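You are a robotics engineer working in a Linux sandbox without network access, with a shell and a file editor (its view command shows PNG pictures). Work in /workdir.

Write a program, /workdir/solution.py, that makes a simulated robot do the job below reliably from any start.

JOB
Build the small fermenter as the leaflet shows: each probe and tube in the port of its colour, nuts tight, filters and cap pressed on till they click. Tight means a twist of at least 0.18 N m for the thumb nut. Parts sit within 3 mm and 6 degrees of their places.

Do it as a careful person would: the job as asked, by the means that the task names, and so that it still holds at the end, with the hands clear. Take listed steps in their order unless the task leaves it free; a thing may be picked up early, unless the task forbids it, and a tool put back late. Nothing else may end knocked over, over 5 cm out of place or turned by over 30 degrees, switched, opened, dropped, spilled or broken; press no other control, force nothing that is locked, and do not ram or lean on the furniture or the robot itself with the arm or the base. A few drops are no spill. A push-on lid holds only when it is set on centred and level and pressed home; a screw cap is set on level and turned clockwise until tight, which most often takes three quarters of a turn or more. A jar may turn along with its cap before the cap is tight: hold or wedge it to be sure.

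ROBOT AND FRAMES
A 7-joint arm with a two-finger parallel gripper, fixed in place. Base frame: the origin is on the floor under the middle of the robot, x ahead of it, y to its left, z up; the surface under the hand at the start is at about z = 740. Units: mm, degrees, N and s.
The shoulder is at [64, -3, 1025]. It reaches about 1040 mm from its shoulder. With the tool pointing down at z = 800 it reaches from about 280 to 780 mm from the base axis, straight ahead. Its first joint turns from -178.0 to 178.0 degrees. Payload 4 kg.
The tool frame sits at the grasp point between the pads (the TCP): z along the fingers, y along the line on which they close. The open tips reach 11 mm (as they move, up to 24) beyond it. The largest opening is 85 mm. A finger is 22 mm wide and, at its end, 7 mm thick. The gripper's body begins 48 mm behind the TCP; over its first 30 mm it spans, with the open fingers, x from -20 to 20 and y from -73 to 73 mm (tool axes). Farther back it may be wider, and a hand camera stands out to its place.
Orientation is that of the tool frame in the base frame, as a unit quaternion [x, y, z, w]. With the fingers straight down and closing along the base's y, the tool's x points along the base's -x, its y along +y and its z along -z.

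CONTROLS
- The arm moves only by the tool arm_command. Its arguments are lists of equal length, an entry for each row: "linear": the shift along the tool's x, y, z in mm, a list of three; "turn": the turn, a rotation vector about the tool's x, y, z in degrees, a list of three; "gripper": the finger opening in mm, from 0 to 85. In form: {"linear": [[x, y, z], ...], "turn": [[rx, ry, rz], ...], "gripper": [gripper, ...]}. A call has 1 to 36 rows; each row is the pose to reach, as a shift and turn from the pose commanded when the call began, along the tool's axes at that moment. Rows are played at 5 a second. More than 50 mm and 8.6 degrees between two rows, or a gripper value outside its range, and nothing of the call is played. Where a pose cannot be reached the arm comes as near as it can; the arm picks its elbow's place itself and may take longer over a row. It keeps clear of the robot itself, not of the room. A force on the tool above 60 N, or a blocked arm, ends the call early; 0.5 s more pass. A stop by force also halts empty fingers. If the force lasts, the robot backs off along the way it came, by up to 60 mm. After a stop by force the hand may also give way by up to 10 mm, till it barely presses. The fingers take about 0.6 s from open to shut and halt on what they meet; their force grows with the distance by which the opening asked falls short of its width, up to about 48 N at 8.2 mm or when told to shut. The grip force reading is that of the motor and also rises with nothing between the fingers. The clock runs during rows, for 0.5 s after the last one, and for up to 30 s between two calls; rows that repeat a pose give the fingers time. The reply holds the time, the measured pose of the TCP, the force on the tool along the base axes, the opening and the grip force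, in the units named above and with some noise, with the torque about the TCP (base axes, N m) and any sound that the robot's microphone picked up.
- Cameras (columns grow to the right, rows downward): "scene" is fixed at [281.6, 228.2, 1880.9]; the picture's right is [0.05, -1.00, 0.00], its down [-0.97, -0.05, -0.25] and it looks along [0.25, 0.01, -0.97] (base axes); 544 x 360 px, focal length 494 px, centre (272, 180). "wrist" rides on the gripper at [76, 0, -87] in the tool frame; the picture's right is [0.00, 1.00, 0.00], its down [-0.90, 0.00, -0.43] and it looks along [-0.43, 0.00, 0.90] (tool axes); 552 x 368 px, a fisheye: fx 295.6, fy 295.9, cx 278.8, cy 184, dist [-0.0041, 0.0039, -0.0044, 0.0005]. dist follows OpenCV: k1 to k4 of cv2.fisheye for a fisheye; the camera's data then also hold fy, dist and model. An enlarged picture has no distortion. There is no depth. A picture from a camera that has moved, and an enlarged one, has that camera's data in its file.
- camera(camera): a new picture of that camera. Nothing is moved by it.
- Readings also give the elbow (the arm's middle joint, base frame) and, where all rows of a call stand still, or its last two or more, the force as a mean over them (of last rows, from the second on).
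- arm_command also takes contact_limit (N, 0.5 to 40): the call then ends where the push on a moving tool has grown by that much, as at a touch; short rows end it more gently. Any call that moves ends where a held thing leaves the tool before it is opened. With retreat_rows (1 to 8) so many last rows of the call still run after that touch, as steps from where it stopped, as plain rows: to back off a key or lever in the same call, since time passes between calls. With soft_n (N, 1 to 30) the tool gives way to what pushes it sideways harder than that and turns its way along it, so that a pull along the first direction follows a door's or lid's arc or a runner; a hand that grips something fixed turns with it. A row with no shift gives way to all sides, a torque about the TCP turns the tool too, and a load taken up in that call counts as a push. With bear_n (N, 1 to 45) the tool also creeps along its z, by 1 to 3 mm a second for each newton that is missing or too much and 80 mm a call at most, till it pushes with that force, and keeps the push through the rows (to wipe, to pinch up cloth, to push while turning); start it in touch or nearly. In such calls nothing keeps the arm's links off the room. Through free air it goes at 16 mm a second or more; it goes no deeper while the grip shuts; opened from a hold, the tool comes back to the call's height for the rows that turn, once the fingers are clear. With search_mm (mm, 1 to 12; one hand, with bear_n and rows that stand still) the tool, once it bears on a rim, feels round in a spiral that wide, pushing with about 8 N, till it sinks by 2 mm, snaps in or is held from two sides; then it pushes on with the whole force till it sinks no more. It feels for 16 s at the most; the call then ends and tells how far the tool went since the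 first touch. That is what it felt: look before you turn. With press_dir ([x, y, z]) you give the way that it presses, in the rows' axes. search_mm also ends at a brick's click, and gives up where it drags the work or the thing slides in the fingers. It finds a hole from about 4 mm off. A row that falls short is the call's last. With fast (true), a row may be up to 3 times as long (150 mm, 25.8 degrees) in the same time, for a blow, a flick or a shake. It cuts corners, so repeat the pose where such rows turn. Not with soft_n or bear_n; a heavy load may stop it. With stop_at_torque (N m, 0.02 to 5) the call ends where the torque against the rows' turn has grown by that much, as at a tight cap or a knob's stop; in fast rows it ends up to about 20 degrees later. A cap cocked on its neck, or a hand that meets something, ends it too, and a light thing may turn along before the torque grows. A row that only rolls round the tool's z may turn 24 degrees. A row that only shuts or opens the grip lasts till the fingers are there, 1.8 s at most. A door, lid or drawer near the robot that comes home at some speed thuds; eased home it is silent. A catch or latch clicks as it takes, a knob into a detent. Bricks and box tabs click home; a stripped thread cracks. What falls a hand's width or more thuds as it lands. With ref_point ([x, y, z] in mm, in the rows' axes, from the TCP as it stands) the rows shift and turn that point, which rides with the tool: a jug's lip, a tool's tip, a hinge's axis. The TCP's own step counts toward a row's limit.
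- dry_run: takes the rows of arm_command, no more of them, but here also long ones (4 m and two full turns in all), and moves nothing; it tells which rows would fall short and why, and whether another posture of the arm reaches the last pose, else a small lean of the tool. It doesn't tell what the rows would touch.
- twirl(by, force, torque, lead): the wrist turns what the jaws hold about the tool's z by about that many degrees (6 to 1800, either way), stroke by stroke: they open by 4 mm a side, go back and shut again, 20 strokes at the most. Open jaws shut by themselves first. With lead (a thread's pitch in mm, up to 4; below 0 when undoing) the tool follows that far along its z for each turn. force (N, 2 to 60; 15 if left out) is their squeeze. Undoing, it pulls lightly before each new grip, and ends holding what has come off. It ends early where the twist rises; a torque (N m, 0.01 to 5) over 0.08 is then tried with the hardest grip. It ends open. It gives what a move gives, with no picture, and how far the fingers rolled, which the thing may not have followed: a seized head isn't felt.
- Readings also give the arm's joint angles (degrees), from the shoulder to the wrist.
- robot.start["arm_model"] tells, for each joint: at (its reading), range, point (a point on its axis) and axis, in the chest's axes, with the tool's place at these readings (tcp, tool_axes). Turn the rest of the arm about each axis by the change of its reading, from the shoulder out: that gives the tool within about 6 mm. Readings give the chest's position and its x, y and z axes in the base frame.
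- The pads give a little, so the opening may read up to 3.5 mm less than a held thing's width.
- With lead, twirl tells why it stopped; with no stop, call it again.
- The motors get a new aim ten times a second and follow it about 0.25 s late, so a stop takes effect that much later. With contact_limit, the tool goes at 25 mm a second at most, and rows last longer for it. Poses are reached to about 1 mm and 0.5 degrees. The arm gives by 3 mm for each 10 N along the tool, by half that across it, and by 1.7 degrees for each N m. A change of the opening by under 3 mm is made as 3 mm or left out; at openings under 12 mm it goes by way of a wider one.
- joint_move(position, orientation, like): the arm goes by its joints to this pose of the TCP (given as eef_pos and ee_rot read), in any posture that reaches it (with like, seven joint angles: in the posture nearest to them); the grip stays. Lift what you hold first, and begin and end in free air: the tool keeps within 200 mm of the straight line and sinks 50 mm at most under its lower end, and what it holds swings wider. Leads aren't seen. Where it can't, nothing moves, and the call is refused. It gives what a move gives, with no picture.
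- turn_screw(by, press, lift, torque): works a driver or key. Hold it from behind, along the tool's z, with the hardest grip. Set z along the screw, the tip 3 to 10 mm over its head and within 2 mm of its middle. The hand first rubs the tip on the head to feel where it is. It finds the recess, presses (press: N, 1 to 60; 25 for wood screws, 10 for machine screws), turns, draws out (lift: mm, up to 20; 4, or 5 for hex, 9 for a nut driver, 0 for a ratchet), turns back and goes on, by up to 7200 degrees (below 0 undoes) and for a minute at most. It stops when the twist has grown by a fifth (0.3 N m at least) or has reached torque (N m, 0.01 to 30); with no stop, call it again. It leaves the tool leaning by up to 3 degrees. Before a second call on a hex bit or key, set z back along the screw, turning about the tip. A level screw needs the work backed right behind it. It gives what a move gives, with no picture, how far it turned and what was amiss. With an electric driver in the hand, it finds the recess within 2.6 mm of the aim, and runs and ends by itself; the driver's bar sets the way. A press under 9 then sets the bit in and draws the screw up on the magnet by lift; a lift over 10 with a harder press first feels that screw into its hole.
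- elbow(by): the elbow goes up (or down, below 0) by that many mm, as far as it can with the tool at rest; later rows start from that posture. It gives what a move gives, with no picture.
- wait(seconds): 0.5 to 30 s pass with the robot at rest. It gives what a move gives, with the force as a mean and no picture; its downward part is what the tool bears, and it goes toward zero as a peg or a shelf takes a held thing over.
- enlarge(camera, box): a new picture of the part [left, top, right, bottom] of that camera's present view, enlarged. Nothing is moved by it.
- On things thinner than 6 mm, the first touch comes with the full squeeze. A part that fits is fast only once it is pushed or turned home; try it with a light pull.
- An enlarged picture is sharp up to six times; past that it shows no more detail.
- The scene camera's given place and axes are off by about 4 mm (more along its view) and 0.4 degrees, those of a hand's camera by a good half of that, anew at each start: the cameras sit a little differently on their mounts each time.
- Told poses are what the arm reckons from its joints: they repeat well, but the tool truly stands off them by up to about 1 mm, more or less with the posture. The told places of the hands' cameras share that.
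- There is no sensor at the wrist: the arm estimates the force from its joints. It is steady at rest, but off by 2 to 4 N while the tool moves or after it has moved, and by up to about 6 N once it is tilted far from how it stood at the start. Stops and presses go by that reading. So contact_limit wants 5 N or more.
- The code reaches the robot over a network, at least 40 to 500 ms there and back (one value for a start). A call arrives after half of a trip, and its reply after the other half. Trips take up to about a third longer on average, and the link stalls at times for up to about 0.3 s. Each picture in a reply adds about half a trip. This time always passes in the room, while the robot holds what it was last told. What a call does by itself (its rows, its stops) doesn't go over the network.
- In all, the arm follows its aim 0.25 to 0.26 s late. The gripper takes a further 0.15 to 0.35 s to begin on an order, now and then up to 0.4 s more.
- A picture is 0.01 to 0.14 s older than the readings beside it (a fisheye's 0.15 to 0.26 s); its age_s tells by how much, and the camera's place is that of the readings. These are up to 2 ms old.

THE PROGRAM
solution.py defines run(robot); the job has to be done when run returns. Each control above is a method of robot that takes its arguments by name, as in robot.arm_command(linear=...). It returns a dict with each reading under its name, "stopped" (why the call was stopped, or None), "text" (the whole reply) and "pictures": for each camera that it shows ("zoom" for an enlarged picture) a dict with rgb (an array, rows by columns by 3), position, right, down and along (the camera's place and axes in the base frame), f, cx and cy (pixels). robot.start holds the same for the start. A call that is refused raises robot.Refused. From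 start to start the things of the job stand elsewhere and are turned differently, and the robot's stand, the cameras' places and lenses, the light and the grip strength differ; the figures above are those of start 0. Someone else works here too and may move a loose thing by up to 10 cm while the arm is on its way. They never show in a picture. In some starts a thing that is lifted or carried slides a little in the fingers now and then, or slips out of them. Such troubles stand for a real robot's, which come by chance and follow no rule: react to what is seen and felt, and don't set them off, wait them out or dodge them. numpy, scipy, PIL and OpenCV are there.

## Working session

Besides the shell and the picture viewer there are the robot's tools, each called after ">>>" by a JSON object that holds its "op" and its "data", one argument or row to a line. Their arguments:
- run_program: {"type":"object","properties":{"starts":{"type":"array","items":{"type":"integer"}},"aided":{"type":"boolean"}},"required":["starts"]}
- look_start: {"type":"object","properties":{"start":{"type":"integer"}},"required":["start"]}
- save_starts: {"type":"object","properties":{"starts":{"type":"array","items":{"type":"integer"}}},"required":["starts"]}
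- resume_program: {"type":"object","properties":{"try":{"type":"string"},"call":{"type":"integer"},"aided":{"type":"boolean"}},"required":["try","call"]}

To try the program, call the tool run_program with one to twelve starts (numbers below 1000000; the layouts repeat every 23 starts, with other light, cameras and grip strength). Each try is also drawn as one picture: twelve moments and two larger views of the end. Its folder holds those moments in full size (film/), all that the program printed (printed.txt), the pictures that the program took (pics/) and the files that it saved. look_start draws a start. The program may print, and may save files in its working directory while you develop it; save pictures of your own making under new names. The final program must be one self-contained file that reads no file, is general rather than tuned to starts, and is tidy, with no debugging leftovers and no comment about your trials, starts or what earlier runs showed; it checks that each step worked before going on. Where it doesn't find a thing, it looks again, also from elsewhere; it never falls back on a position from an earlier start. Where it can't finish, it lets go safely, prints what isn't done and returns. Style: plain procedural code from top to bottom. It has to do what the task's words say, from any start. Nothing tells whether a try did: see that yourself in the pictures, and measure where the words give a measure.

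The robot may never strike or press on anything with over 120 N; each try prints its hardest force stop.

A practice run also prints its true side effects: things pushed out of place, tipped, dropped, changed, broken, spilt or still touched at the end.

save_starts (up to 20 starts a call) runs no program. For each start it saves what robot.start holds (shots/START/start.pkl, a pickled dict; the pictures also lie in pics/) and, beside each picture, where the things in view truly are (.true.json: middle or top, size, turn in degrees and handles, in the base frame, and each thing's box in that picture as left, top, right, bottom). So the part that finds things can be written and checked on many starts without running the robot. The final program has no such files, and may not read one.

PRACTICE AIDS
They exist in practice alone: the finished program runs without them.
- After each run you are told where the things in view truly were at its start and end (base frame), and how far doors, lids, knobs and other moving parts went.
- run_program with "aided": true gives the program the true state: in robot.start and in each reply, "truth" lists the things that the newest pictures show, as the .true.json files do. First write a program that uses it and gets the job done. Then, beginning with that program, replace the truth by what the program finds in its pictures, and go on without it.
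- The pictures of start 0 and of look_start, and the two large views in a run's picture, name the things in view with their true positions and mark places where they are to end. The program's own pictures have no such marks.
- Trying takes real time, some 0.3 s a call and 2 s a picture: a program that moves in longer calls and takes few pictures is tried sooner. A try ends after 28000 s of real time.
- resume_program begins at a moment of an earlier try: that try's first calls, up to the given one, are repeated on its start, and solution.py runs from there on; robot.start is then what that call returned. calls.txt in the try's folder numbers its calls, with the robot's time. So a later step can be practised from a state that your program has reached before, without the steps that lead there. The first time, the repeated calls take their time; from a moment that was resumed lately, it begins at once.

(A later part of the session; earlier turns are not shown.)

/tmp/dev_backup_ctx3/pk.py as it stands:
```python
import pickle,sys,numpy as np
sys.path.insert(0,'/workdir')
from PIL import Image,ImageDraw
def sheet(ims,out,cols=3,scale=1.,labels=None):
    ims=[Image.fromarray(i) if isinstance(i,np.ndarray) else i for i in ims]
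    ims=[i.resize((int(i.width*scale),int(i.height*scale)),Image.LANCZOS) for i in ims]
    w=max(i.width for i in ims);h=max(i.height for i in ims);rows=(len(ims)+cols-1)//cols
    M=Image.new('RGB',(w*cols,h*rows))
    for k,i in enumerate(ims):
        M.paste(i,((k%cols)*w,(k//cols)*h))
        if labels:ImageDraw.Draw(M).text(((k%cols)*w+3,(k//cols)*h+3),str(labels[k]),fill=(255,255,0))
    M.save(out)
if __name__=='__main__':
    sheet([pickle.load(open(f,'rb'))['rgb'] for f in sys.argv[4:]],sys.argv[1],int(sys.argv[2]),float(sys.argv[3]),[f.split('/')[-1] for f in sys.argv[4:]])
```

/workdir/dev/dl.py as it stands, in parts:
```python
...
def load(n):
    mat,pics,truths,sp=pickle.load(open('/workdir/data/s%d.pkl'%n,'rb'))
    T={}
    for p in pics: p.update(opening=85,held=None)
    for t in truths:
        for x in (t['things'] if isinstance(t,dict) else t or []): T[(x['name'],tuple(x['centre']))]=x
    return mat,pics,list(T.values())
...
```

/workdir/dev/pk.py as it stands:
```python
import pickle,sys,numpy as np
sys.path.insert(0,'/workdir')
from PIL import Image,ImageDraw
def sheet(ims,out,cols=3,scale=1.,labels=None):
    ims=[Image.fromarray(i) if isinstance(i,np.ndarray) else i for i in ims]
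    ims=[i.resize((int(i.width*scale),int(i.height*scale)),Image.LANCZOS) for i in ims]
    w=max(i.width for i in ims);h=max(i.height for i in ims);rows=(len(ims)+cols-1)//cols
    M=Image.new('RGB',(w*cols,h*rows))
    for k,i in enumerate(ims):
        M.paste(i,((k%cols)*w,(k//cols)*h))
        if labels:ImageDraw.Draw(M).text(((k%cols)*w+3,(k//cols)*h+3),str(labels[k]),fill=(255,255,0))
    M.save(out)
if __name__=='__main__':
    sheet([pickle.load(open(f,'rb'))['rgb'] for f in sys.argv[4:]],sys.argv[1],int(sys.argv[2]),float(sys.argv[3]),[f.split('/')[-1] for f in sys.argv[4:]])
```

>>> {"op": "run_program", "data": {
  "starts": [20,21,22,56,57,58,59,60,61,62,63,64]
}}

```text
start 20: the program ran to its end; ended at 1471 s after 727 calls; force stops 0; side effects: none; picture: runs/030_start20/film.png
truly, at the start (base frame, mm): fermenter vessel middle [568.0, 157.0, 808.0], turned 95.0 degrees; stirrer shaft middle [692.0, -54.0, 812.0], turned -96.0 degrees; impeller middle [677.0, 294.0, 749.0], turned 128.0 degrees; impeller middle [383.0, -89.0, 749.0], turned 158.0 degrees; spacer sleeve middle [598.0, 333.0, 750.0], turned 10.0 degrees; gasket ring middle [517.0, -32.0, 754.0], turned -99.0 degrees; head plate middle [657.0, 453.0, 756.0], turned -86.0 degrees; air sparger middle [748.0, 11.0, 811.0], turned -96.0 degrees; harvest tube middle [696.0, -7.0, 803.0], turned -96.0 degrees; acidity probe middle [742.0, -35.0, 801.0], turned -96.0 degrees; oxygen probe middle [737.0, -83.0, 801.0], turned -96.0 degrees; temperature probe middle [732.0, -131.0, 801.0], turned -96.0 degrees; exhaust condenser middle [687.0, -102.0, 793.0], turned -96.0 degrees; stirrer motor middle [593.0, 622.0, 776.0], turned -61.0 degrees; thumb nut middle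 [432.0, 326.0, 747.0], turned 14.0 degrees; thumb nut middle [416.0, 397.0, 747.0], turned 132.0 degrees
truly, at the end (base frame, mm): fermenter vessel middle [567.0, 157.0, 808.0], turned 95.0 degrees; head plate middle [567.0, 157.0, 866.0], turned 95.0 degrees; air sparger middle [588.0, 128.0, 831.0], turned 55.0 degrees; harvest tube middle [583.0, 191.0, 839.0], turned -136.0 degrees; acidity probe middle [603.0, 161.0, 847.0], turned -134.0 degrees; oxygen probe middle [546.0, 188.0, 847.0], turned 44.0 degrees; temperature probe middle [551.0, 123.0, 847.0], turned 115.0 degrees; exhaust condenser middle [530.0, 154.0, 883.0], turned -26.0 degrees; stirrer motor middle [567.0, 158.0, 897.0], turned -110.0 degrees; thumb nut middle [608.0, 216.0, 867.0], turned -33.0 degrees; thumb nut middle [495.0, 151.0, 867.0], turned 79.0 degrees; thumb nut middle [618.0, 106.0, 867.0], turned -29.0 degrees; air filter middle [587.0, 126.0, 901.0], turned -75.0 degrees; exhaust filter middle [530.0, 154.0, 935.0], turned -43.0 degrees; tube cap middle [582.0, 190.0, 897.0], turned -3.0 degrees

start 21: the program ran to its end; ended at 1627 s after 761 calls; force stops 0; side effects: none; picture: runs/030_start21/film.png
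truly, at the start (base frame, mm): fermenter vessel middle [631.0, 201.0, 808.0], turned -91.0 degrees; stirrer shaft middle [686.0, -29.0, 812.0], turned -83.0 degrees; impeller middle [667.0, 381.0, 749.0], turned -13.0 degrees; impeller middle [592.0, -141.0, 749.0], turned 120.0 degrees; spacer sleeve middle [497.0, 236.0, 750.0], turned -18.0 degrees; gasket ring middle [562.0, 22.0, 754.0], turned -90.0 degrees; head plate middle [604.0, 512.0, 756.0], turned -178.0 degrees; air sparger middle [726.0, 47.0, 811.0], turned -83.0 degrees; harvest tube middle [680.0, 18.0, 803.0], turned -83.0 degrees; acidity probe middle [731.0, 0.0, 801.0], turned -83.0 degrees; oxygen probe middle [736.0, -47.0, 801.0], turned -83.0 degrees; temperature probe middle [742.0, -95.0, 801.0], turned -83.0 degrees; exhaust condenser middle [692.0, -77.0, 793.0], turned -83.0 degrees; stirrer motor middle [462.0, 467.0, 776.0], turned 54.0 degrees; thumb nut middle [381.0, 203.0, 747.0], turned -49.0 degrees; thumb nut middle [624.0, 637.0, 747.0], turned -65.0 degrees
truly, at the end (base frame, mm): fermenter vessel middle [631.0, 201.0, 808.0], turned -91.0 degrees; head plate middle [631.0, 201.0, 866.0], turned -92.0 degrees; air sparger middle [613.0, 232.0, 831.0], turned -162.0 degrees; harvest tube middle [613.0, 169.0, 839.0], turned -93.0 degrees; acidity probe middle [595.0, 201.0, 847.0], turned 36.0 degrees; oxygen probe middle [650.0, 169.0, 847.0], turned -173.0 degrees; temperature probe middle [650.0, 231.0, 847.0], turned -10.0 degrees; exhaust condenser middle [669.0, 200.0, 883.0], turned 16.0 degrees; stirrer motor middle [632.0, 200.0, 897.0], turned 34.0 degrees; thumb nut middle [584.0, 147.0, 867.0], turned -84.0 degrees; thumb nut middle [586.0, 257.0, 867.0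], turned -138.0 degrees; thumb nut middle [703.0, 199.0, 867.0], turned 17.0 degrees; air filter middle [614.0, 234.0, 901.0], turned -69.0 degrees; exhaust filter middle [669.0, 200.0, 935.0], turned -135.0 degrees; tube cap middle [612.0, 169.0, 897.0], turned 14.0 degrees

start 22: the program ran to its end; ended at 1579 s after 745 calls; force stops 0; side effects: none; picture: runs/030_start22/film.png
truly, at the start (base frame, mm): fermenter vessel middle [642.0, 189.0, 808.0], turned -89.0 degrees; stirrer shaft middle [679.0, -22.0, 812.0], turned -107.0 degrees; impeller middle [358.0, 189.0, 749.0], turned -103.0 degrees; impeller middle [364.0, 61.0, 749.0], turned 128.0 degrees; spacer sleeve middle [411.0, 253.0, 750.0], turned 164.0 degrees; gasket ring middle [550.0, -28.0, 754.0], turned -90.0 degrees; head plate middle [616.0, 440.0, 756.0], turned -95.0 degrees; air sparger middle [747.0, 31.0, 811.0], turned -107.0 degrees; harvest tube middle [693.0, 23.0, 803.0], turned -107.0 degrees; acidity probe middle [732.0, -14.0, 801.0], turned -107.0 degrees; oxygen probe middle [718.0, -59.0, 801.0], turned -107.0 degrees; temperature probe middle [704.0, -105.0, 801.0], turned -107.0 degrees; exhaust condenser middle [665.0, -68.0, 793.0], turned -107.0 degrees; stirrer motor middle [447.0, 596.0, 776.0], turned -162.0 degrees; thumb nut middle [456.0, 538.0, 747.0], turned -21.0 degrees; thumb nut middle [365.0, 402.0, 747.0], turned -77.0 degrees
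truly, at the end (base frame, mm): fermenter vessel middle [642.0, 189.0, 808.0], turned -89.0 degrees; head plate middle [642.0, 189.0, 866.0], turned -90.0 degrees; air sparger middle [624.0, 220.0, 831.0], turned -115.0 degrees; harvest tube middle [624.0, 158.0, 839.0], turned -135.0 degrees; acidity probe middle [606.0, 190.0, 847.0], turned 5.0 degrees; oxygen probe middle [661.0, 158.0, 847.0], turned 115.0 degrees; temperature probe middle [660.0, 222.0, 847.0], turned -15.0 degrees; exhaust condenser middle [679.0, 189.0, 883.0], turned -49.0 degrees; stirrer motor middle [642.0, 190.0, 897.0], turned 149.0 degrees; thumb nut middle [595.0, 244.0, 867.0], turned -128.0 degrees; thumb nut middle [714.0, 190.0, 867.0], turned -130.0 degrees; thumb nut middle [596.0, 134.0, 867.0], turned 127.0 degrees; air filter middle [623.0, 222.0, 901.0], turned -84.0 degrees; exhaust filter middle [679.0, 189.0, 935.0], turned 141.0 degrees; tube cap middle [623.0, 157.0, 897.0], turned -173.0 degrees

start 56: the program ran to its end; ended at 1841 s after 1076 calls; force stops 0; side effects: ferm nut2 on the floor; picture: runs/030_start56/film.png
truly, at the start (base frame, mm): fermenter vessel middle [680.0, 93.0, 808.0], turned -3.0 degrees; stirrer shaft middle [707.0, -150.0, 812.0], turned -90.0 degrees; impeller middle [462.0, 438.0, 749.0], turned 95.0 degrees; impeller middle [494.0, 173.0, 749.0], turned -57.0 degrees; spacer sleeve middle [442.0, -42.0, 750.0], turned -61.0 degrees; gasket ring middle [577.0, -135.0, 754.0], turned -91.0 degrees; head plate middle [688.0, 330.0, 756.0], turned -116.0 degrees; air sparger middle [757.0, -79.0, 811.0], turned -90.0 degrees; harvest tube middle [707.0, -102.0, 803.0], turned -90.0 degrees; acidity probe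 middle [755.0, -126.0, 801.0], turned -90.0 degrees; oxygen probe middle [755.0, -174.0, 801.0], turned -90.0 degrees; temperature probe middle [754.0, -222.0, 801.0], turned -90.0 degrees; exhaust condenser middle [707.0, -198.0, 793.0], turned -90.0 degrees; stirrer motor middle [467.0, 301.0, 776.0], turned 44.0 degrees; thumb nut middle [606.0, 483.0, 747.0], turned -88.0 degrees; thumb nut middle [401.0, 439.0, 747.0], turned -90.0 degrees
truly, at the end (base frame, mm): fermenter vessel middle [680.0, 93.0, 808.0], turned -4.0 degrees; head plate middle [681.0, 93.0, 866.0], turned -4.0 degrees; air sparger middle [757.0, -79.0, 811.0], turned -90.0 degrees; harvest tube middle [707.0, -102.0, 803.0], turned -90.0 degrees; acidity probe middle [755.0, -126.0, 801.0], turned -90.0 degrees; oxygen probe middle [755.0, -174.0, 801.0], turned -90.0 degrees; temperature probe middle [754.0, -222.0, 801.0], turned -90.0 degrees; exhaust condenser middle [707.0, -198.0, 793.0], turned -90.0 degrees; stirrer motor middle [467.0, 301.0, 776.0], turned 44.0 degrees; thumb nut middle [685.0, 165.0, 867.0], turned -92.0 degrees; thumb nut middle [732.0, 44.0, 867.0], turned 177.0 degrees; air filter middle [537.0, 237.0, 753.0], turned -170.0 degrees; exhaust filter middle [599.0, 601.0, 753.0], turned 69.0 degrees; tube cap middle [440.0, -108.0, 749.0], turned -8.0 degrees
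Stopped, as the nut could not be taken. Not done: nut, purple probe, yellow probe, red probe, condenser, harvest tube, sparger, motor, cap, white filter, blue filter.

start 57: the program ran to its end; ended at 2106 s after 1014 calls; force stops 0; side effects: none; picture: runs/030_start57/film.png
truly, at the start (base frame, mm): fermenter vessel middle [714.0, 197.0, 808.0], turned 91.0 degrees; stirrer shaft middle [710.0, -95.0, 812.0], turned -96.0 degrees; impeller middle [633.0, 31.0, 749.0], turned -90.0 degrees; impeller middle [525.0, -148.0, 749.0], turned 89.0 degrees; spacer sleeve middle [560.0, 339.0, 750.0], turned -152.0 degrees; gasket ring middle [515.0, 4.0, 754.0], turned -79.0 degrees; head plate middle [706.0, 402.0, 756.0], turned -98.0 degrees; air sparger middle [767.0, -30.0, 811.0], turned -96.0 degrees; harvest tube middle [715.0, -47.0, 803.0], turned -96.0 degrees; acidity probe middle [760.0, -76.0, 801.0], turned -96.0 degrees; oxygen probe middle [755.0, -124.0, 801.0], turned -96.0 degrees; temperature probe middle [750.0, -172.0, 801.0], turned -96.0 degrees; exhaust condenser middle [705.0, -143.0, 793.0], turned -96.0 degrees; stirrer motor middle [555.0, 610.0, 776.0], turned -44.0 degrees; thumb nut middle [595.0, 262.0, 747.0], turned 9.0 degrees; thumb nut middle [522.0, 490.0, 747.0], turned 116.0 degrees
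truly, at the end (base frame, mm): 
Stopped, as the motor could not be taken. Not done: motor, cap, white filter, blue filter.

start 58: the program ran to its end; ended at 436 s after 214 calls; force stops 0; side effects: none; picture: runs/030_start58/film.png
truly, at the start (base frame, mm): fermenter vessel middle [600.0, 105.0, 808.0], turned -90.0 degrees; stirrer shaft middle [682.0, -126.0, 812.0], turned -98.0 degrees; impeller middle [317.0, 371.0, 749.0], turned 108.0 degrees; impeller middle [384.0, 33.0, 749.0], turned 118.0 degrees; spacer sleeve middle [734.0, 51.0, 750.0], turned -21.0 degrees; gasket ring middle [550.0, -78.0, 754.0], turned -90.0 degrees; head plate middle [630.0, 423.0, 756.0], turned 156.0 degrees; air sparger middle [741.0, -62.0, 811.0], turned -98.0 degrees; harvest tube middle [689.0, -78.0, 803.0], turned -98.0 degrees; acidity probe middle [733.0, -109.0, 801.0], turned -98.0 degrees; oxygen probe middle [727.0, -156.0, 801.0], turned -98.0 degrees; temperature probe middle [720.0, -204.0, 801.0], turned -98.0 degrees; exhaust condenser middle [676.0, -174.0, 793.0], turned -98.0 degrees; stirrer motor middle [468.0, 569.0, 776.0], turned -73.0 degrees; thumb nut middle [572.0, 568.0, 747.0], turned 133.0 degrees; thumb nut middle [484.0, 318.0, 747.0], turned -65.0 degrees
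truly, at the end (base frame, mm): fermenter vessel middle [600.0, 105.0, 808.0], turned -90.0 degrees; stirrer shaft middle [600.0, 105.0, 823.0], turned -37.0 degrees; impeller middle [317.0, 371.0, 749.0], turned 108.0 degrees; impeller middle [600.0, 106.0, 789.0], turned 105.0 degrees; spacer sleeve middle [734.0, 51.0, 750.0], turned -21.0 degrees; gasket ring middle [550.0, -78.0, 754.0], turned -90.0 degrees; head plate middle [630.0, 423.0, 756.0], turned 156.0 degrees; air sparger middle [741.0, -62.0, 811.0], turned -98.0 degrees; harvest tube middle [689.0, -78.0, 803.0], turned -98.0 degrees; acidity probe middle [733.0, -109.0, 801.0], turned -98.0 degrees; oxygen probe middle [727.0, -156.0, 801.0], turned -98.0 degrees; temperature probe middle [720.0, -204.0, 801.0], turned -98.0 degrees; exhaust condenser middle [676.0, -174.0, 793.0], turned -98.0 degrees; stirrer motor middle [468.0, 569.0, 776.0], turned -73.0 degrees; thumb nut middle [572.0, 568.0, 747.0], turned 133.0 degrees; thumb nut middle [484.0, 318.0, 747.0], turned -65.0 degrees
Stopped, as the sleeve could not be taken. Not done: sleeve, impeller, gasket, plate, nut, nut, nut, purple probe, yellow probe, red probe, condenser, harvest tube, sparger, motor, cap, white filter, blue filter.

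start 59: the program ran to its end; ended at 1417 s after 742 calls; force stops 0; side effects: none; picture: runs/030_start59/film.png
truly, at the start (base frame, mm): fermenter vessel middle [656.0, 84.0, 808.0], turned 171.0 degrees; stirrer shaft middle [689.0, -218.0, 812.0], turned -89.0 degrees; impeller middle [470.0, -37.0, 749.0], turned 108.0 degrees; impeller middle [389.0, -125.0, 749.0], turned 58.0 degrees; spacer sleeve middle [512.0, 19.0, 750.0], turned -25.0 degrees; gasket ring middle [517.0, -187.0, 754.0], turned -85.0 degrees; head plate middle [655.0, 291.0, 756.0], turned -98.0 degrees; air sparger middle [737.0, -146.0, 811.0], turned -89.0 degrees; harvest tube middle [688.0, -170.0, 803.0], turned -89.0 degrees; acidity probe middle [736.0, -193.0, 801.0], turned -89.0 degrees; oxygen probe middle [737.0, -241.0, 801.0], turned -89.0 degrees; temperature probe middle [738.0, -289.0, 801.0], turned -89.0 degrees; exhaust condenser middle [690.0, -266.0, 793.0], turned -89.0 degrees; stirrer motor middle [615.0, 574.0, 776.0], turned 62.0 degrees; thumb nut middle [507.0, 187.0, 747.0], turned -26.0 degrees; thumb nut middle [615.0, 482.0, 747.0], turned -21.0 degrees
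truly, at the end (base frame, mm): fermenter vessel middle [655.0, 84.0, 808.0], turned 170.0 degrees; head plate middle [655.0, 85.0, 866.0], turned 171.0 degrees; air sparger middle [689.0, 97.0, 831.0], turned -47.0 degrees; harvest tube middle [628.0, 109.0, 839.0], turned -90.0 degrees; acidity probe middle [661.0, 121.0, 847.0], turned -9.0 degrees; oxygen probe middle [620.0, 72.0, 847.0], turned 140.0 degrees; temperature probe middle [683.0, 62.0, 847.0], turned -168.0 degrees; exhaust condenser middle [649.0, 49.0, 883.0], turned -48.0 degrees; stirrer motor middle [655.0, 85.0, 897.0], turned 52.0 degrees; thumb nut middle [609.0, 139.0, 867.0], turned -103.0 degrees; thumb nut middle [717.0, 121.0, 867.0], turned -69.0 degrees; thumb nut middle [643.0, 13.0, 867.0], turned 116.0 degrees; air filter middle [690.0, 98.0, 901.0], turned -123.0 degrees; exhaust filter middle [649.0, 49.0, 935.0], turned 56.0 degrees; tube cap middle [626.0, 108.0, 897.0], turned -150.0 degrees

start 60: the program ran to its end; ended at 1367 s after 739 calls; force stops 0; side effects: none; picture: runs/030_start60/film.png
truly, at the start (base frame, mm): fermenter vessel middle [612.0, 215.0, 808.0], turned -87.0 degrees; stirrer shaft middle [690.0, -32.0, 812.0], turned -79.0 degrees; impeller middle [409.0, 351.0, 749.0], turned -62.0 degrees; impeller middle [288.0, 143.0, 749.0], turned -37.0 degrees; spacer sleeve middle [510.0, 396.0, 750.0], turned -122.0 degrees; gasket ring middle [551.0, -3.0, 754.0], turned -78.0 degrees; head plate middle [641.0, 518.0, 756.0], turned -103.0 degrees; air sparger middle [724.0, 48.0, 811.0], turned -79.0 degrees; harvest tube middle [681.0, 15.0, 803.0], turned -79.0 degrees; acidity probe middle [732.0, 1.0, 801.0],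 turned -79.0 degrees; oxygen probe middle [742.0, -46.0, 801.0], turned -79.0 degrees; temperature probe middle [751.0, -93.0, 801.0], turned -79.0 degrees; exhaust condenser middle [700.0, -79.0, 793.0], turned -79.0 degrees; stirrer motor middle [646.0, 733.0, 776.0], turned -134.0 degrees; thumb nut middle [366.0, 595.0, 747.0], turned -60.0 degrees; thumb nut middle [433.0, 586.0, 747.0], turned -157.0 degrees
truly, at the end (base frame, mm): fermenter vessel middle [612.0, 215.0, 808.0], turned -87.0 degrees; head plate middle [612.0, 216.0, 866.0], turned -87.0 degrees; air sparger middle [591.0, 247.0, 831.0], turned 91.0 degrees; harvest tube middle [595.0, 184.0, 839.0], turned -79.0 degrees; acidity probe middle [575.0, 215.0, 847.0], turned 132.0 degrees; oxygen probe middle [633.0, 185.0, 847.0], turned 32.0 degrees; temperature probe middle [628.0, 250.0, 847.0], turned -42.0 degrees; exhaust condenser middle [649.0, 219.0, 883.0], turned 21.0 degrees; stirrer motor middle [612.0, 217.0, 897.0], turned 146.0 degrees; thumb nut middle [684.0, 219.0, 867.0], turned -128.0 degrees; thumb nut middle [563.0, 268.0, 867.0], turned -177.0 degrees; thumb nut middle [569.0, 157.0, 867.0], turned -110.0 degrees; air filter middle [593.0, 247.0, 901.0], turned 60.0 degrees; exhaust filter middle [649.0, 219.0, 935.0], turned 108.0 degrees; tube cap middle [596.0, 183.0, 897.0], turned 53.0 degrees

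start 61: the program ran to its end; ended at 1451 s after 760 calls; force stops 0; side effects: none; picture: runs/030_start61/film.png
truly, at the start (base frame, mm): fermenter vessel middle [586.0, 15.0, 808.0], turned -95.0 degrees; stirrer shaft middle [693.0, -226.0, 812.0], turned -94.0 degrees; impeller middle [482.0, 163.0, 749.0], turned -151.0 degrees; impeller middle [359.0, -57.0, 749.0], turned 164.0 degrees; spacer sleeve middle [451.0, 34.0, 750.0], turned 144.0 degrees; gasket ring middle [491.0, -191.0, 754.0], turned -72.0 degrees; head plate middle [626.0, 329.0, 756.0], turned -108.0 degrees; air sparger middle [747.0, -159.0, 811.0], turned -94.0 degrees; harvest tube middle [696.0, -178.0, 803.0], turned -94.0 degrees; acidity probe middle [742.0, -206.0, 801.0], turned -94.0 degrees; oxygen probe middle [739.0, -254.0, 801.0], turned -94.0 degrees; temperature probe middle [735.0, -302.0, 801.0], turned -94.0 degrees; exhaust condenser middle [689.0, -274.0, 793.0], turned -94.0 degrees; stirrer motor middle [477.0, 287.0, 776.0], turned -166.0 degrees; thumb nut middle [350.0, 386.0, 747.0], turned -26.0 degrees; thumb nut middle [551.0, 520.0, 747.0], turned -96.0 degrees
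truly, at the end (base frame, mm): fermenter vessel middle [586.0, 14.0, 808.0], turned -95.0 degrees; head plate middle [586.0, 13.0, 866.0], turned -95.0 degrees; air sparger middle [570.0, 45.0, 831.0], turned 46.0 degrees; harvest tube middle [564.0, -17.0, 839.0], turned 24.0 degrees; acidity probe middle [550.0, 16.0, 847.0], turned -174.0 degrees; oxygen probe middle [601.0, -21.0, 847.0], turned 26.0 degrees; temperature probe middle [609.0, 43.0, 847.0], turned 136.0 degrees; exhaust condenser middle [624.0, 9.0, 883.0], turned -24.0 degrees; stirrer motor middle [587.0, 12.0, 897.0], turned 174.0 degrees; thumb nut middle [535.0, -37.0, 867.0], turned -95.0 degrees; thumb nut middle [545.0, 73.0, 867.0], turned 176.0 degrees; thumb nut middle [658.0, 7.0, 867.0], turned 179.0 degrees; air filter middle [571.0, 47.0, 901.0], turned -6.0 degrees; exhaust filter middle [624.0, 9.0, 935.0], turned 116.0 degrees; tube cap middle [566.0, -17.0, 897.0], turned -28.0 degrees

start 62: the program ran to its end; ended at 1396 s after 730 calls; force stops 0; side effects: none; picture: runs/030_start62/film.png
truly, at the start (base frame, mm): fermenter vessel middle [623.0, 161.0, 808.0], turned -90.0 degrees; stirrer shaft middle [731.0, -46.0, 812.0], turned -97.0 degrees; impeller middle [545.0, 340.0, 749.0], turned -114.0 degrees; impeller middle [408.0, 55.0, 749.0], turned -67.0 degrees; spacer sleeve middle [551.0, 278.0, 750.0], turned -9.0 degrees; gasket ring middle [574.0, -14.0, 754.0], turned -87.0 degrees; head plate middle [694.0, 375.0, 756.0], turned -178.0 degrees; air sparger middle [789.0, 18.0, 811.0], turned -97.0 degrees; harvest tube middle [737.0, 1.0, 803.0], turned -97.0 degrees; acidity probe middle [782.0, -28.0, 801.0], turned -97.0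 degrees; oxygen probe middle [776.0, -76.0, 801.0], turned -97.0 degrees; temperature probe middle [770.0, -124.0, 801.0], turned -97.0 degrees; exhaust condenser middle [726.0, -94.0, 793.0], turned -97.0 degrees; stirrer motor middle [756.0, 537.0, 776.0], turned -112.0 degrees; thumb nut middle [607.0, 510.0, 747.0], turned -65.0 degrees; thumb nut middle [488.0, 238.0, 747.0], turned 87.0 degrees
truly, at the end (base frame, mm): fermenter vessel middle [622.0, 161.0, 808.0], turned -90.0 degrees; head plate middle [622.0, 160.0, 866.0], turned -90.0 degrees; air sparger middle [603.0, 193.0, 831.0], turned -105.0 degrees; harvest tube middle [604.0, 127.0, 839.0], turned -25.0 degrees; acidity probe middle [585.0, 161.0, 847.0], turned 42.0 degrees; oxygen probe middle [641.0, 128.0, 847.0], turned -60.0 degrees; temperature probe middle [641.0, 193.0, 847.0], turned -17.0 degrees; exhaust condenser middle [659.0, 161.0, 883.0], turned -47.0 degrees; stirrer motor middle [622.0, 160.0, 897.0], turned -161.0 degrees; thumb nut middle [576.0, 216.0, 867.0], turned -101.0 degrees; thumb nut middle [575.0, 106.0, 867.0], turned 56.0 degrees; thumb nut middle [694.0, 161.0, 867.0], turned -122.0 degrees; air filter middle [604.0, 192.0, 901.0], turned 129.0 degrees; exhaust filter middle [659.0, 161.0, 935.0], turned 50.0 degrees; tube cap middle [603.0, 129.0, 897.0], turned 124.0 degrees

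start 63: the program ran to its end; ended at 1395 s after 743 calls; force stops 0; side effects: none; picture: runs/030_start63/film.png
truly, at the start (base frame, mm): fermenter vessel middle [586.0, 149.0, 808.0], turned -90.0 degrees; stirrer shaft middle [689.0, -66.0, 812.0], turned -87.0 degrees; impeller middle [407.0, 402.0, 749.0], turned 36.0 degrees; impeller middle [337.0, 76.0, 749.0], turned -165.0 degrees; spacer sleeve middle [360.0, 283.0, 750.0], turned -63.0 degrees; gasket ring middle [530.0, -64.0, 754.0], turned -102.0 degrees; head plate middle [637.0, 360.0, 756.0], turned -110.0 degrees; air sparger middle [734.0, 7.0, 811.0], turned -87.0 degrees; harvest tube middle [686.0, -18.0, 803.0], turned -87.0 degrees; acidity probe middle [735.0, -40.0, 801.0], turned -87.0 degrees; oxygen probe middle [738.0, -88.0, 801.0], turned -87.0 degrees; temperature probe middle [740.0, -136.0, 801.0], turned -87.0 degrees; exhaust condenser middle [691.0, -114.0, 793.0], turned -87.0 degrees; stirrer motor middle [455.0, 636.0, 776.0], turned 92.0 degrees; thumb nut middle [501.0, 274.0, 747.0], turned 6.0 degrees; thumb nut middle [444.0, 333.0, 747.0], turned 53.0 degrees
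truly, at the end (base frame, mm): fermenter vessel middle [587.0, 150.0, 808.0], turned -90.0 degrees; head plate middle [588.0, 150.0, 866.0], turned -90.0 degrees; air sparger middle [570.0, 182.0, 831.0], turned 93.0 degrees; harvest tube middle [570.0, 119.0, 839.0], turned -107.0 degrees; acidity probe middle [552.0, 150.0, 847.0], turned 83.0 degrees; oxygen probe middle [608.0, 118.0, 847.0], turned 23.0 degrees; temperature probe middle [607.0, 182.0, 847.0], turned 154.0 degrees; exhaust condenser middle [626.0, 151.0, 883.0], turned 3.0 degrees; stirrer motor middle [589.0, 150.0, 897.0], turned 42.0 degrees; thumb nut middle [659.0, 150.0, 867.0], turned 65.0 degrees; thumb nut middle [541.0, 94.0, 867.0], turned 86.0 degrees; thumb nut middle [541.0, 205.0, 867.0], turned -33.0 degrees; air filter middle [569.0, 182.0, 901.0], turned -63.0 degrees; exhaust filter middle [626.0, 151.0, 936.0], turned 97.0 degrees; tube cap middle [569.0, 118.0, 897.0], turned 107.0 degrees

start 64: the program ran to its end; ended at 1468 s after 792 calls; force stops 0; side effects: none; picture: runs/030_start64/film.png
truly, at the start (base frame, mm): fermenter vessel middle [616.0, 175.0, 808.0], turned 105.0 degrees; stirrer shaft middle [683.0, -84.0, 812.0], turned -87.0 degrees; impeller middle [549.0, 327.0, 749.0], turned 173.0 degrees; impeller middle [434.0, 176.0, 749.0], turned 74.0 degrees; spacer sleeve middle [635.0, 325.0, 750.0], turned 25.0 degrees; gasket ring middle [571.0, -58.0, 754.0], turned -85.0 degrees; head plate middle [644.0, 472.0, 756.0], turned -98.0 degrees; air sparger middle [728.0, -10.0, 811.0], turned -87.0 degrees; harvest tube middle [680.0, -36.0, 803.0], turned -87.0 degrees; acidity probe middle [729.0, -57.0, 801.0],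 turned -87.0 degrees; oxygen probe middle [732.0, -105.0, 801.0], turned -87.0 degrees; temperature probe middle [734.0, -153.0, 801.0], turned -87.0 degrees; exhaust condenser middle [685.0, -132.0, 793.0], turned -87.0 degrees; stirrer motor middle [647.0, 618.0, 776.0], turned -78.0 degrees; thumb nut middle [490.0, 526.0, 747.0], turned -86.0 degrees; thumb nut middle [371.0, 234.0, 747.0], turned -124.0 degrees
truly, at the end (base frame, mm): fermenter vessel middle [615.0, 175.0, 808.0], turned 105.0 degrees; head plate middle [615.0, 174.0, 866.0], turned 105.0 degrees; air sparger middle [641.0, 147.0, 831.0], turned -48.0 degrees; harvest tube middle [625.0, 208.0, 839.0], turned -18.0 degrees; acidity probe middle [650.0, 183.0, 847.0], turned -117.0 degrees; oxygen probe middle [589.0, 199.0, 847.0], turned 13.0 degrees; temperature probe middle [605.0, 137.0, 847.0], turned 123.0 degrees; exhaust condenser middle [579.0, 164.0, 883.0], turned -7.0 degrees; stirrer motor middle [616.0, 174.0, 897.0], turned -88.0 degrees; thumb nut middle [674.0, 133.0, 867.0], turned -140.0 degrees; thumb nut middle [646.0, 240.0, 867.0], turned -160.0 degrees; thumb nut middle [546.0, 156.0, 867.0], turned 164.0 degrees; air filter middle [642.0, 148.0, 901.0], turned 69.0 degrees; exhaust filter middle [579.0, 164.0, 935.0], turned 152.0 degrees; tube cap middle [625.0, 210.0, 897.0], turned -160.0 degrees
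```

```bash
cd /workdir && cp solution.py backup/solution_run30.py; ls runs/030_start56 runs/030_start56/pics | head -30; head -c 1500 runs/030_start56/calls.txt; cat dev/dl.py
```

```text
runs/030_start56:
calls.txt
film
film.png
pics
printed.txt
solution.py

runs/030_start56/pics:
000_scene.json
000_scene.png
000_wrist.json
000_wrist.png
004_zoom.json
004_zoom.png
008_zoom.json
008_zoom.png
011_zoom.json
011_zoom.png
015_zoom.json
015_zoom.png
018_zoom.json
018_zoom.png
022_zoom.json
022_zoom.png
026_zoom.json
026_zoom.png
030_zoom.json
030_zoom.png
033_zoom.json
1 9.4 s joint_move
2 10.6 s arm_command
3 10.7 s enlarge
4 14.8 s joint_move
5 16.0 s arm_command
6 16.1 s enlarge
7 18.1 s joint_move
8 19.2 s arm_command
9 19.3 s enlarge
10 21.8 s joint_move
11 23.0 s arm_command
12 23.0 s enlarge
13 25.6 s joint_move
14 26.8 s arm_command
15 26.8 s enlarge
16 29.2 s joint_move
17 31.1 s arm_command
18 31.2 s enlarge
19 33.5 s joint_move
20 35.4 s arm_command
21 35.5 s enlarge
22 37.4 s joint_move
23 38.6 s arm_command
24 38.6 s enlarge
25 41.3 s joint_move
26 42.6 s arm_command
27 42.7 s enlarge
28 71.9 s joint_move
29 73.0 s arm_command
30 73.1 s enlarge
31 74.2 s joint_move
32 75.9 s arm_command
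33 76.0 s enlarge
34 77.4 s arm_command
35 82.4 s joint_move
36 84.0 s arm_command
37 84.0 s enlarge
38 85.4 s arm_command
39 86.9 s joint_move
40 88.0 s arm_command
41 88.1 s enlarge
42 97.9 s joint_move
43 99.4 s arm_command
44 99.5 s enlarge
45 100.9 s arm_command
46 102.4 s joint_move
47 103.5 s arm_command
48 103.6 s enlarge
49 111.5 s joint_move
50 113.2 s arm_command
51 113.3 s enlarge
52 114.9 s arm_command
53 120.3 s joint_move
54 122.0 s arm_command
55 122.1 s enlarge
56 123.7 s arm_command
57 126.8 s joint_move
58 128.0 s arm_command
59 128.1 s enlarge
60 131.4 s joint_move
61 133.2 s arm_command
62 134.3 s arm_command
63 134.4 s enlarge
64 135.7 s arm_command
65 137.8 s arm_command
66 138.8 s arm_command
67 140.0 s arm_command
68 141.8 s arm_command
69 143.3 s arm_command
70 145.1 s joint_move
71 146.9 s arm_command
72 146.9 s enlargimport pickle,glob,sys,time
sys.path.insert(0,'/workdir/dev')
from pk import sheet
for f in sorted(glob.glob('/workdir/dev/p[0-9]_*.py')): exec(compile(open(f).read(),f,'exec'))
np.set_printoptions(legacy='1.25',suppress=True,linewidth=200,precision=2)
STARTS=[0,1,2,3,4,5,6,7,11,13,16,19]
def load(n):
    mat,pics,truths,sp=pickle.load(open('/workdir/data/s%d.pkl'%n,'rb'))
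    T={}
    for p in pics: p.update(opening=85,held=None)
    for t in truths:
        for x in (t['things'] if isinstance(t,dict) else t or []): T[(x['name'],tuple(x['centre']))]=x
    return mat,pics,list(T.values())
def draw(pic,edges,up=2,im=None,col=(255,0,255)):
    im=cv2.resize(pic['rgb'],None,fx=up,fy=up,interpolation=cv2.INTER_CUBIC) if im is None else im
    for u in project(pic,edges[:,:3])*up-.5:
        if abs(u).max()<5000:cv2.circle(im,(int(u[0]*8),int(u[1]*8)),6,col,-1,cv2.LINE_AA,3)
    return im
STATE['camera_place']=np.array([75.65,0,-87.87]);STATE['camera_axes']=np.array([[0,1,0],[-.9028,0,-.4302],[-.4302,0,.9028]]).T
def q(run,n):
    p=pickle.load(open(glob.glob('/workdir/runs/%03d_*/q%03d.pkl'%(run,n))[0],'rb'));p['rgb']=cv2.imdecode(p['rgb'],1);return p
def use(p):
    STATE.update(things=p['things'],white=p['white'],position=p['tcp'],frame=p['F'],correction=p['corr'])
def Q(run,s,n):
    p=pickle.load(open('/workdir/runs/%03d_start%d/q%03d.pkl'%(run,s,n),'rb'));p['rgb']=cv2.imdecode(p['rgb'],1);return p
def tile(ims,cols=2,name='/workdir/v.png',scale=1):
    H=max(i.shape[0] for i in ims);W=max(i.shape[1] for i in ims)
    M=np.zeros((-(-len(ims)//cols)*H,cols*W,3),np.uint8)
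    for k,i in enumerate(ims): M[k//cols*H:k//cols*H+i.shape[0],k%cols*W:k%cols*W+i.shape[1]]=i
    cv2.imwrite(name,cv2.resize(M[...,::-1],None,fx=scale,fy=scale,interpolation=cv2.INTER_AREA))
```

View /workdir/runs/030_start57/film.png

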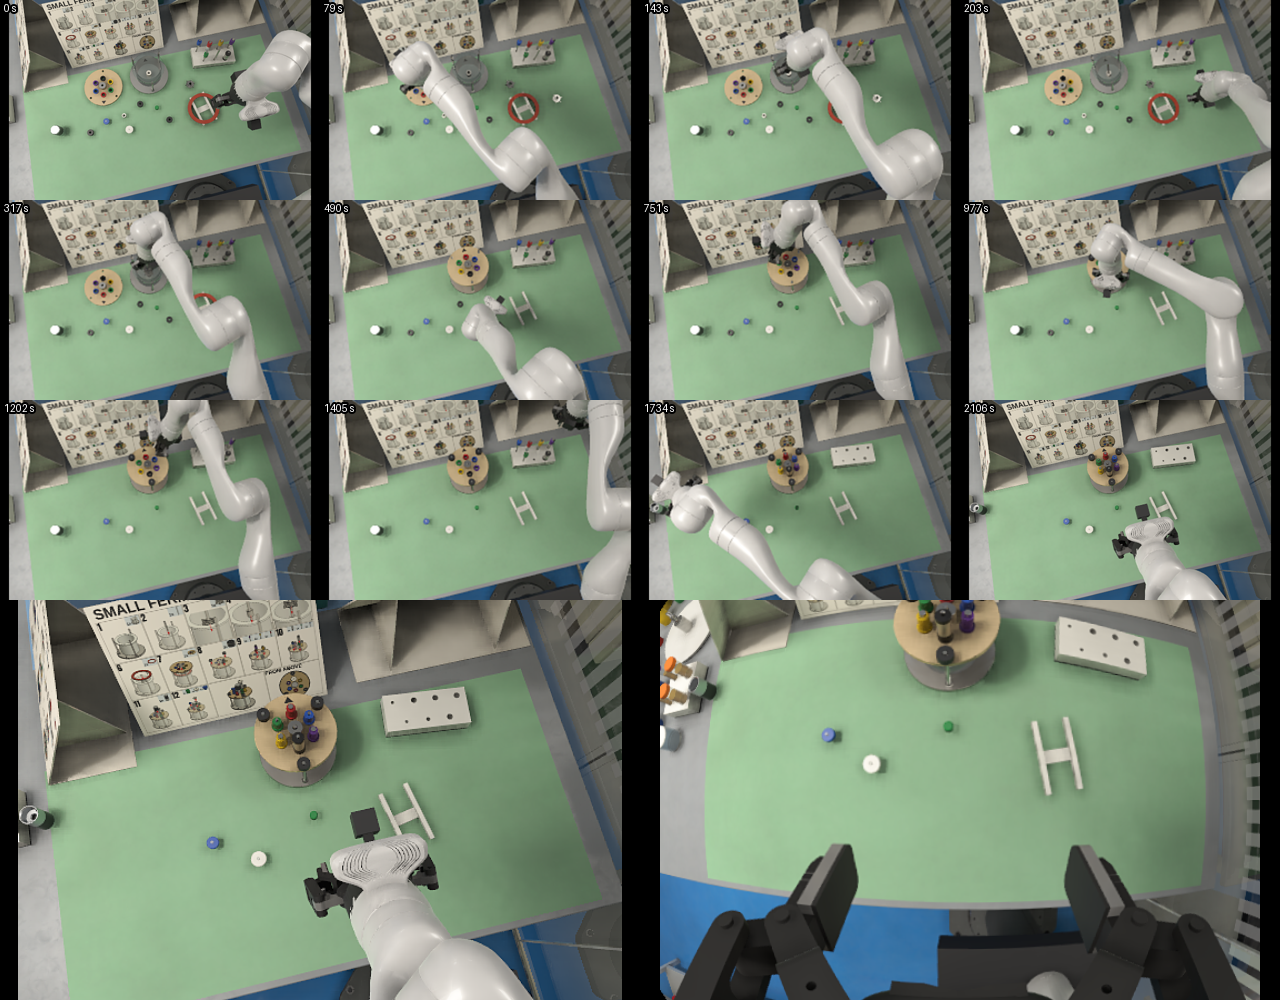

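```bash
cd /workdir && awk '$2>1640 && $2<1830' runs/030_start57/calls.txt | awk '{printf "%s:%s:%s  ", $1,$2,substr($4,1,5)} END {print ""}'; cat runs/030_start57/pics/$(ls runs/030_start57/pics | grep json | tail -1); cat > dev/pp.py <<'E'
"""pp.py run start first last [cols] [scale]: sheet of the program's pictures"""
import sys,glob,cv2,numpy as np,json
run,s,a,b=map(int,sys.argv[1:5]);cols=int(sys.argv[5]) if len(sys.argv)>5 else 4;sc=float(sys.argv[6]) if len(sys.argv)>6 else .55
ims=[]
for f in sorted(glob.glob('/workdir/runs/%03d_start%d/pics/*_zoom.png'%(run,s)),key=lambda f:int(f.split('/')[-1].split('_')[0])):
    n=int(f.split('/')[-1].split('_')[0])
    if a<=n<=b:
        im=cv2.resize(cv2.imread(f),(int(552*sc),int(552*sc)),interpolation=cv2.INTER_AREA);cv2.putText(im,str(n),(4,16),0,.55,(0,0,255),2);ims.append(im)
H=ims[0].shape[0];M=np.zeros((-(-len(ims)//cols)*H,cols*H,3),np.uint8)
for k,i in enumerate(ims): M[k//cols*H:k//cols*H+H,k%cols*H:k%cols*H+H]=i
cv2.imwrite('/workdir/v.png',M);print(len(ims))
E
```

```text
779:1643.9:enlar  780:1649.0:arm_c  781:1652.8:joint  782:1654.9:arm_c  783:1657.1:arm_c  784:1657.4:enlar  785:1659.1:arm_c  786:1661.4:arm_c  787:1662.6:arm_c  788:1664.4:arm_c  789:1666.5:arm_c  790:1668.4:arm_c  791:1670.2:joint  792:1672.1:arm_c  793:1672.5:enlar  794:1675.0:enlar  795:1676.9:arm_c  796:1685.0:arm_c  797:1686.5:arm_c  798:1689.0:arm_c  799:1689.3:enlar  800:1690.0:enlar  801:1691.8:arm_c  802:1695.7:joint  803:1697.8:arm_c  804:1700.1:arm_c  805:1700.5:enlar  806:1702.3:arm_c  807:1704.6:arm_c  808:1705.8:arm_c  809:1707.3:arm_c  810:1708.9:arm_c  811:1711.1:arm_c  812:1713.5:joint  813:1715.7:arm_c  814:1717.2:arm_c  815:1717.5:enlar  816:1718.3:enlar  817:1721.2:enlar  818:1724.8:joint  819:1726.3:arm_c  820:1726.8:enlar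  821:1727.5:enlar  822:1728.3:enlar  823:1733.6:joint  824:1735.8:arm_c  825:1736.1:enlar  826:1736.9:enlar  827:1737.7:enlar  828:1740.3:enlar  829:1744.5:joint  830:1746.8:arm_c  831:1747.2:enlar  832:1747.9:enlar  833:1748.8:enlar  834:1751.3:enlar  835:1754.1:joint  836:1755.6:arm_c  837:1756.0:enlar  838:1756.8:enlar  839:1757.5:enlar  840:1760.0:enlar  841:1762.8:joint  842:1764.4:arm_c  843:1764.8:enlar  844:1765.5:enlar  845:1766.3:enlar  846:1768.9:enlar  847:1771.7:joint  848:1773.2:arm_c  849:1773.7:enlar  850:1774.3:enlar  851:1775.2:enlar  852:1777.8:enlar  853:1784.7:joint  854:1786.1:arm_c  855:1786.5:enlar  856:1789.1:joint  857:1790.6:arm_c  858:1791.0:enlar  859:1794.1:joint  860:1795.6:arm_c  861:1796.0:enlar  862:1799.5:joint  863:1800.9:arm_c  864:1801.3:enlar  865:1803.5:joint  866:1804.9:arm_c  867:1805.3:enlar  868:1807.8:joint  869:1809.3:arm_c  870:1809.6:enlar  871:1812.2:joint  872:1813.6:arm_c  873:1814.0:enlar  874:1816.5:joint  875:1817.9:arm_c  876:1818.4:enlar  
{"position": [595.8, 652.6, 1126.3], "right": [0.7757, -0.6312, -0.003], "down": [-0.5991, -0.7349, -0.3179], "along": [0.1985, 0.2484, -0.9482], "f": 402.8, "cx": 275.3, "cy": 295.3, "age_s": 0.211}
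```

```bash
cd /workdir && python dev/pp.py 30 57 800 828 4 .55; python - <<'E'
import json
for n in (805,815,816,817,820,825): print(n,json.load(open('/workdir/runs/030_start57/pics/%d_zoom.json'%n)))
E
```

```text
8Traceback (most recent call last):
  File "<stdin>", line 2, in <module>
FileNotFoundError: [Errno 2] No such file or directory: '/workdir/runs/030_start57/pics/805_zoom.json'
```

View /workdir/v.png

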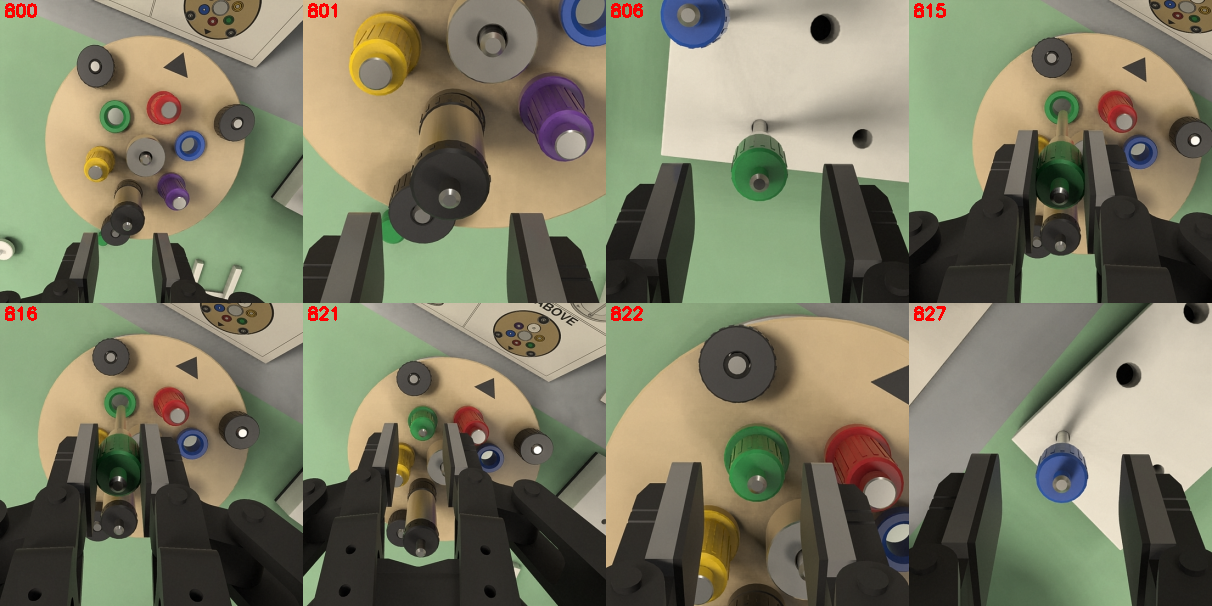

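```bash
cd /workdir && ls runs/030_start57/pics | grep -c zoom.png; grep -c enlarge runs/030_start57/calls.txt; python dev/pp.py 30 57 843 876 4 .55
```

```text
223
223
7
```

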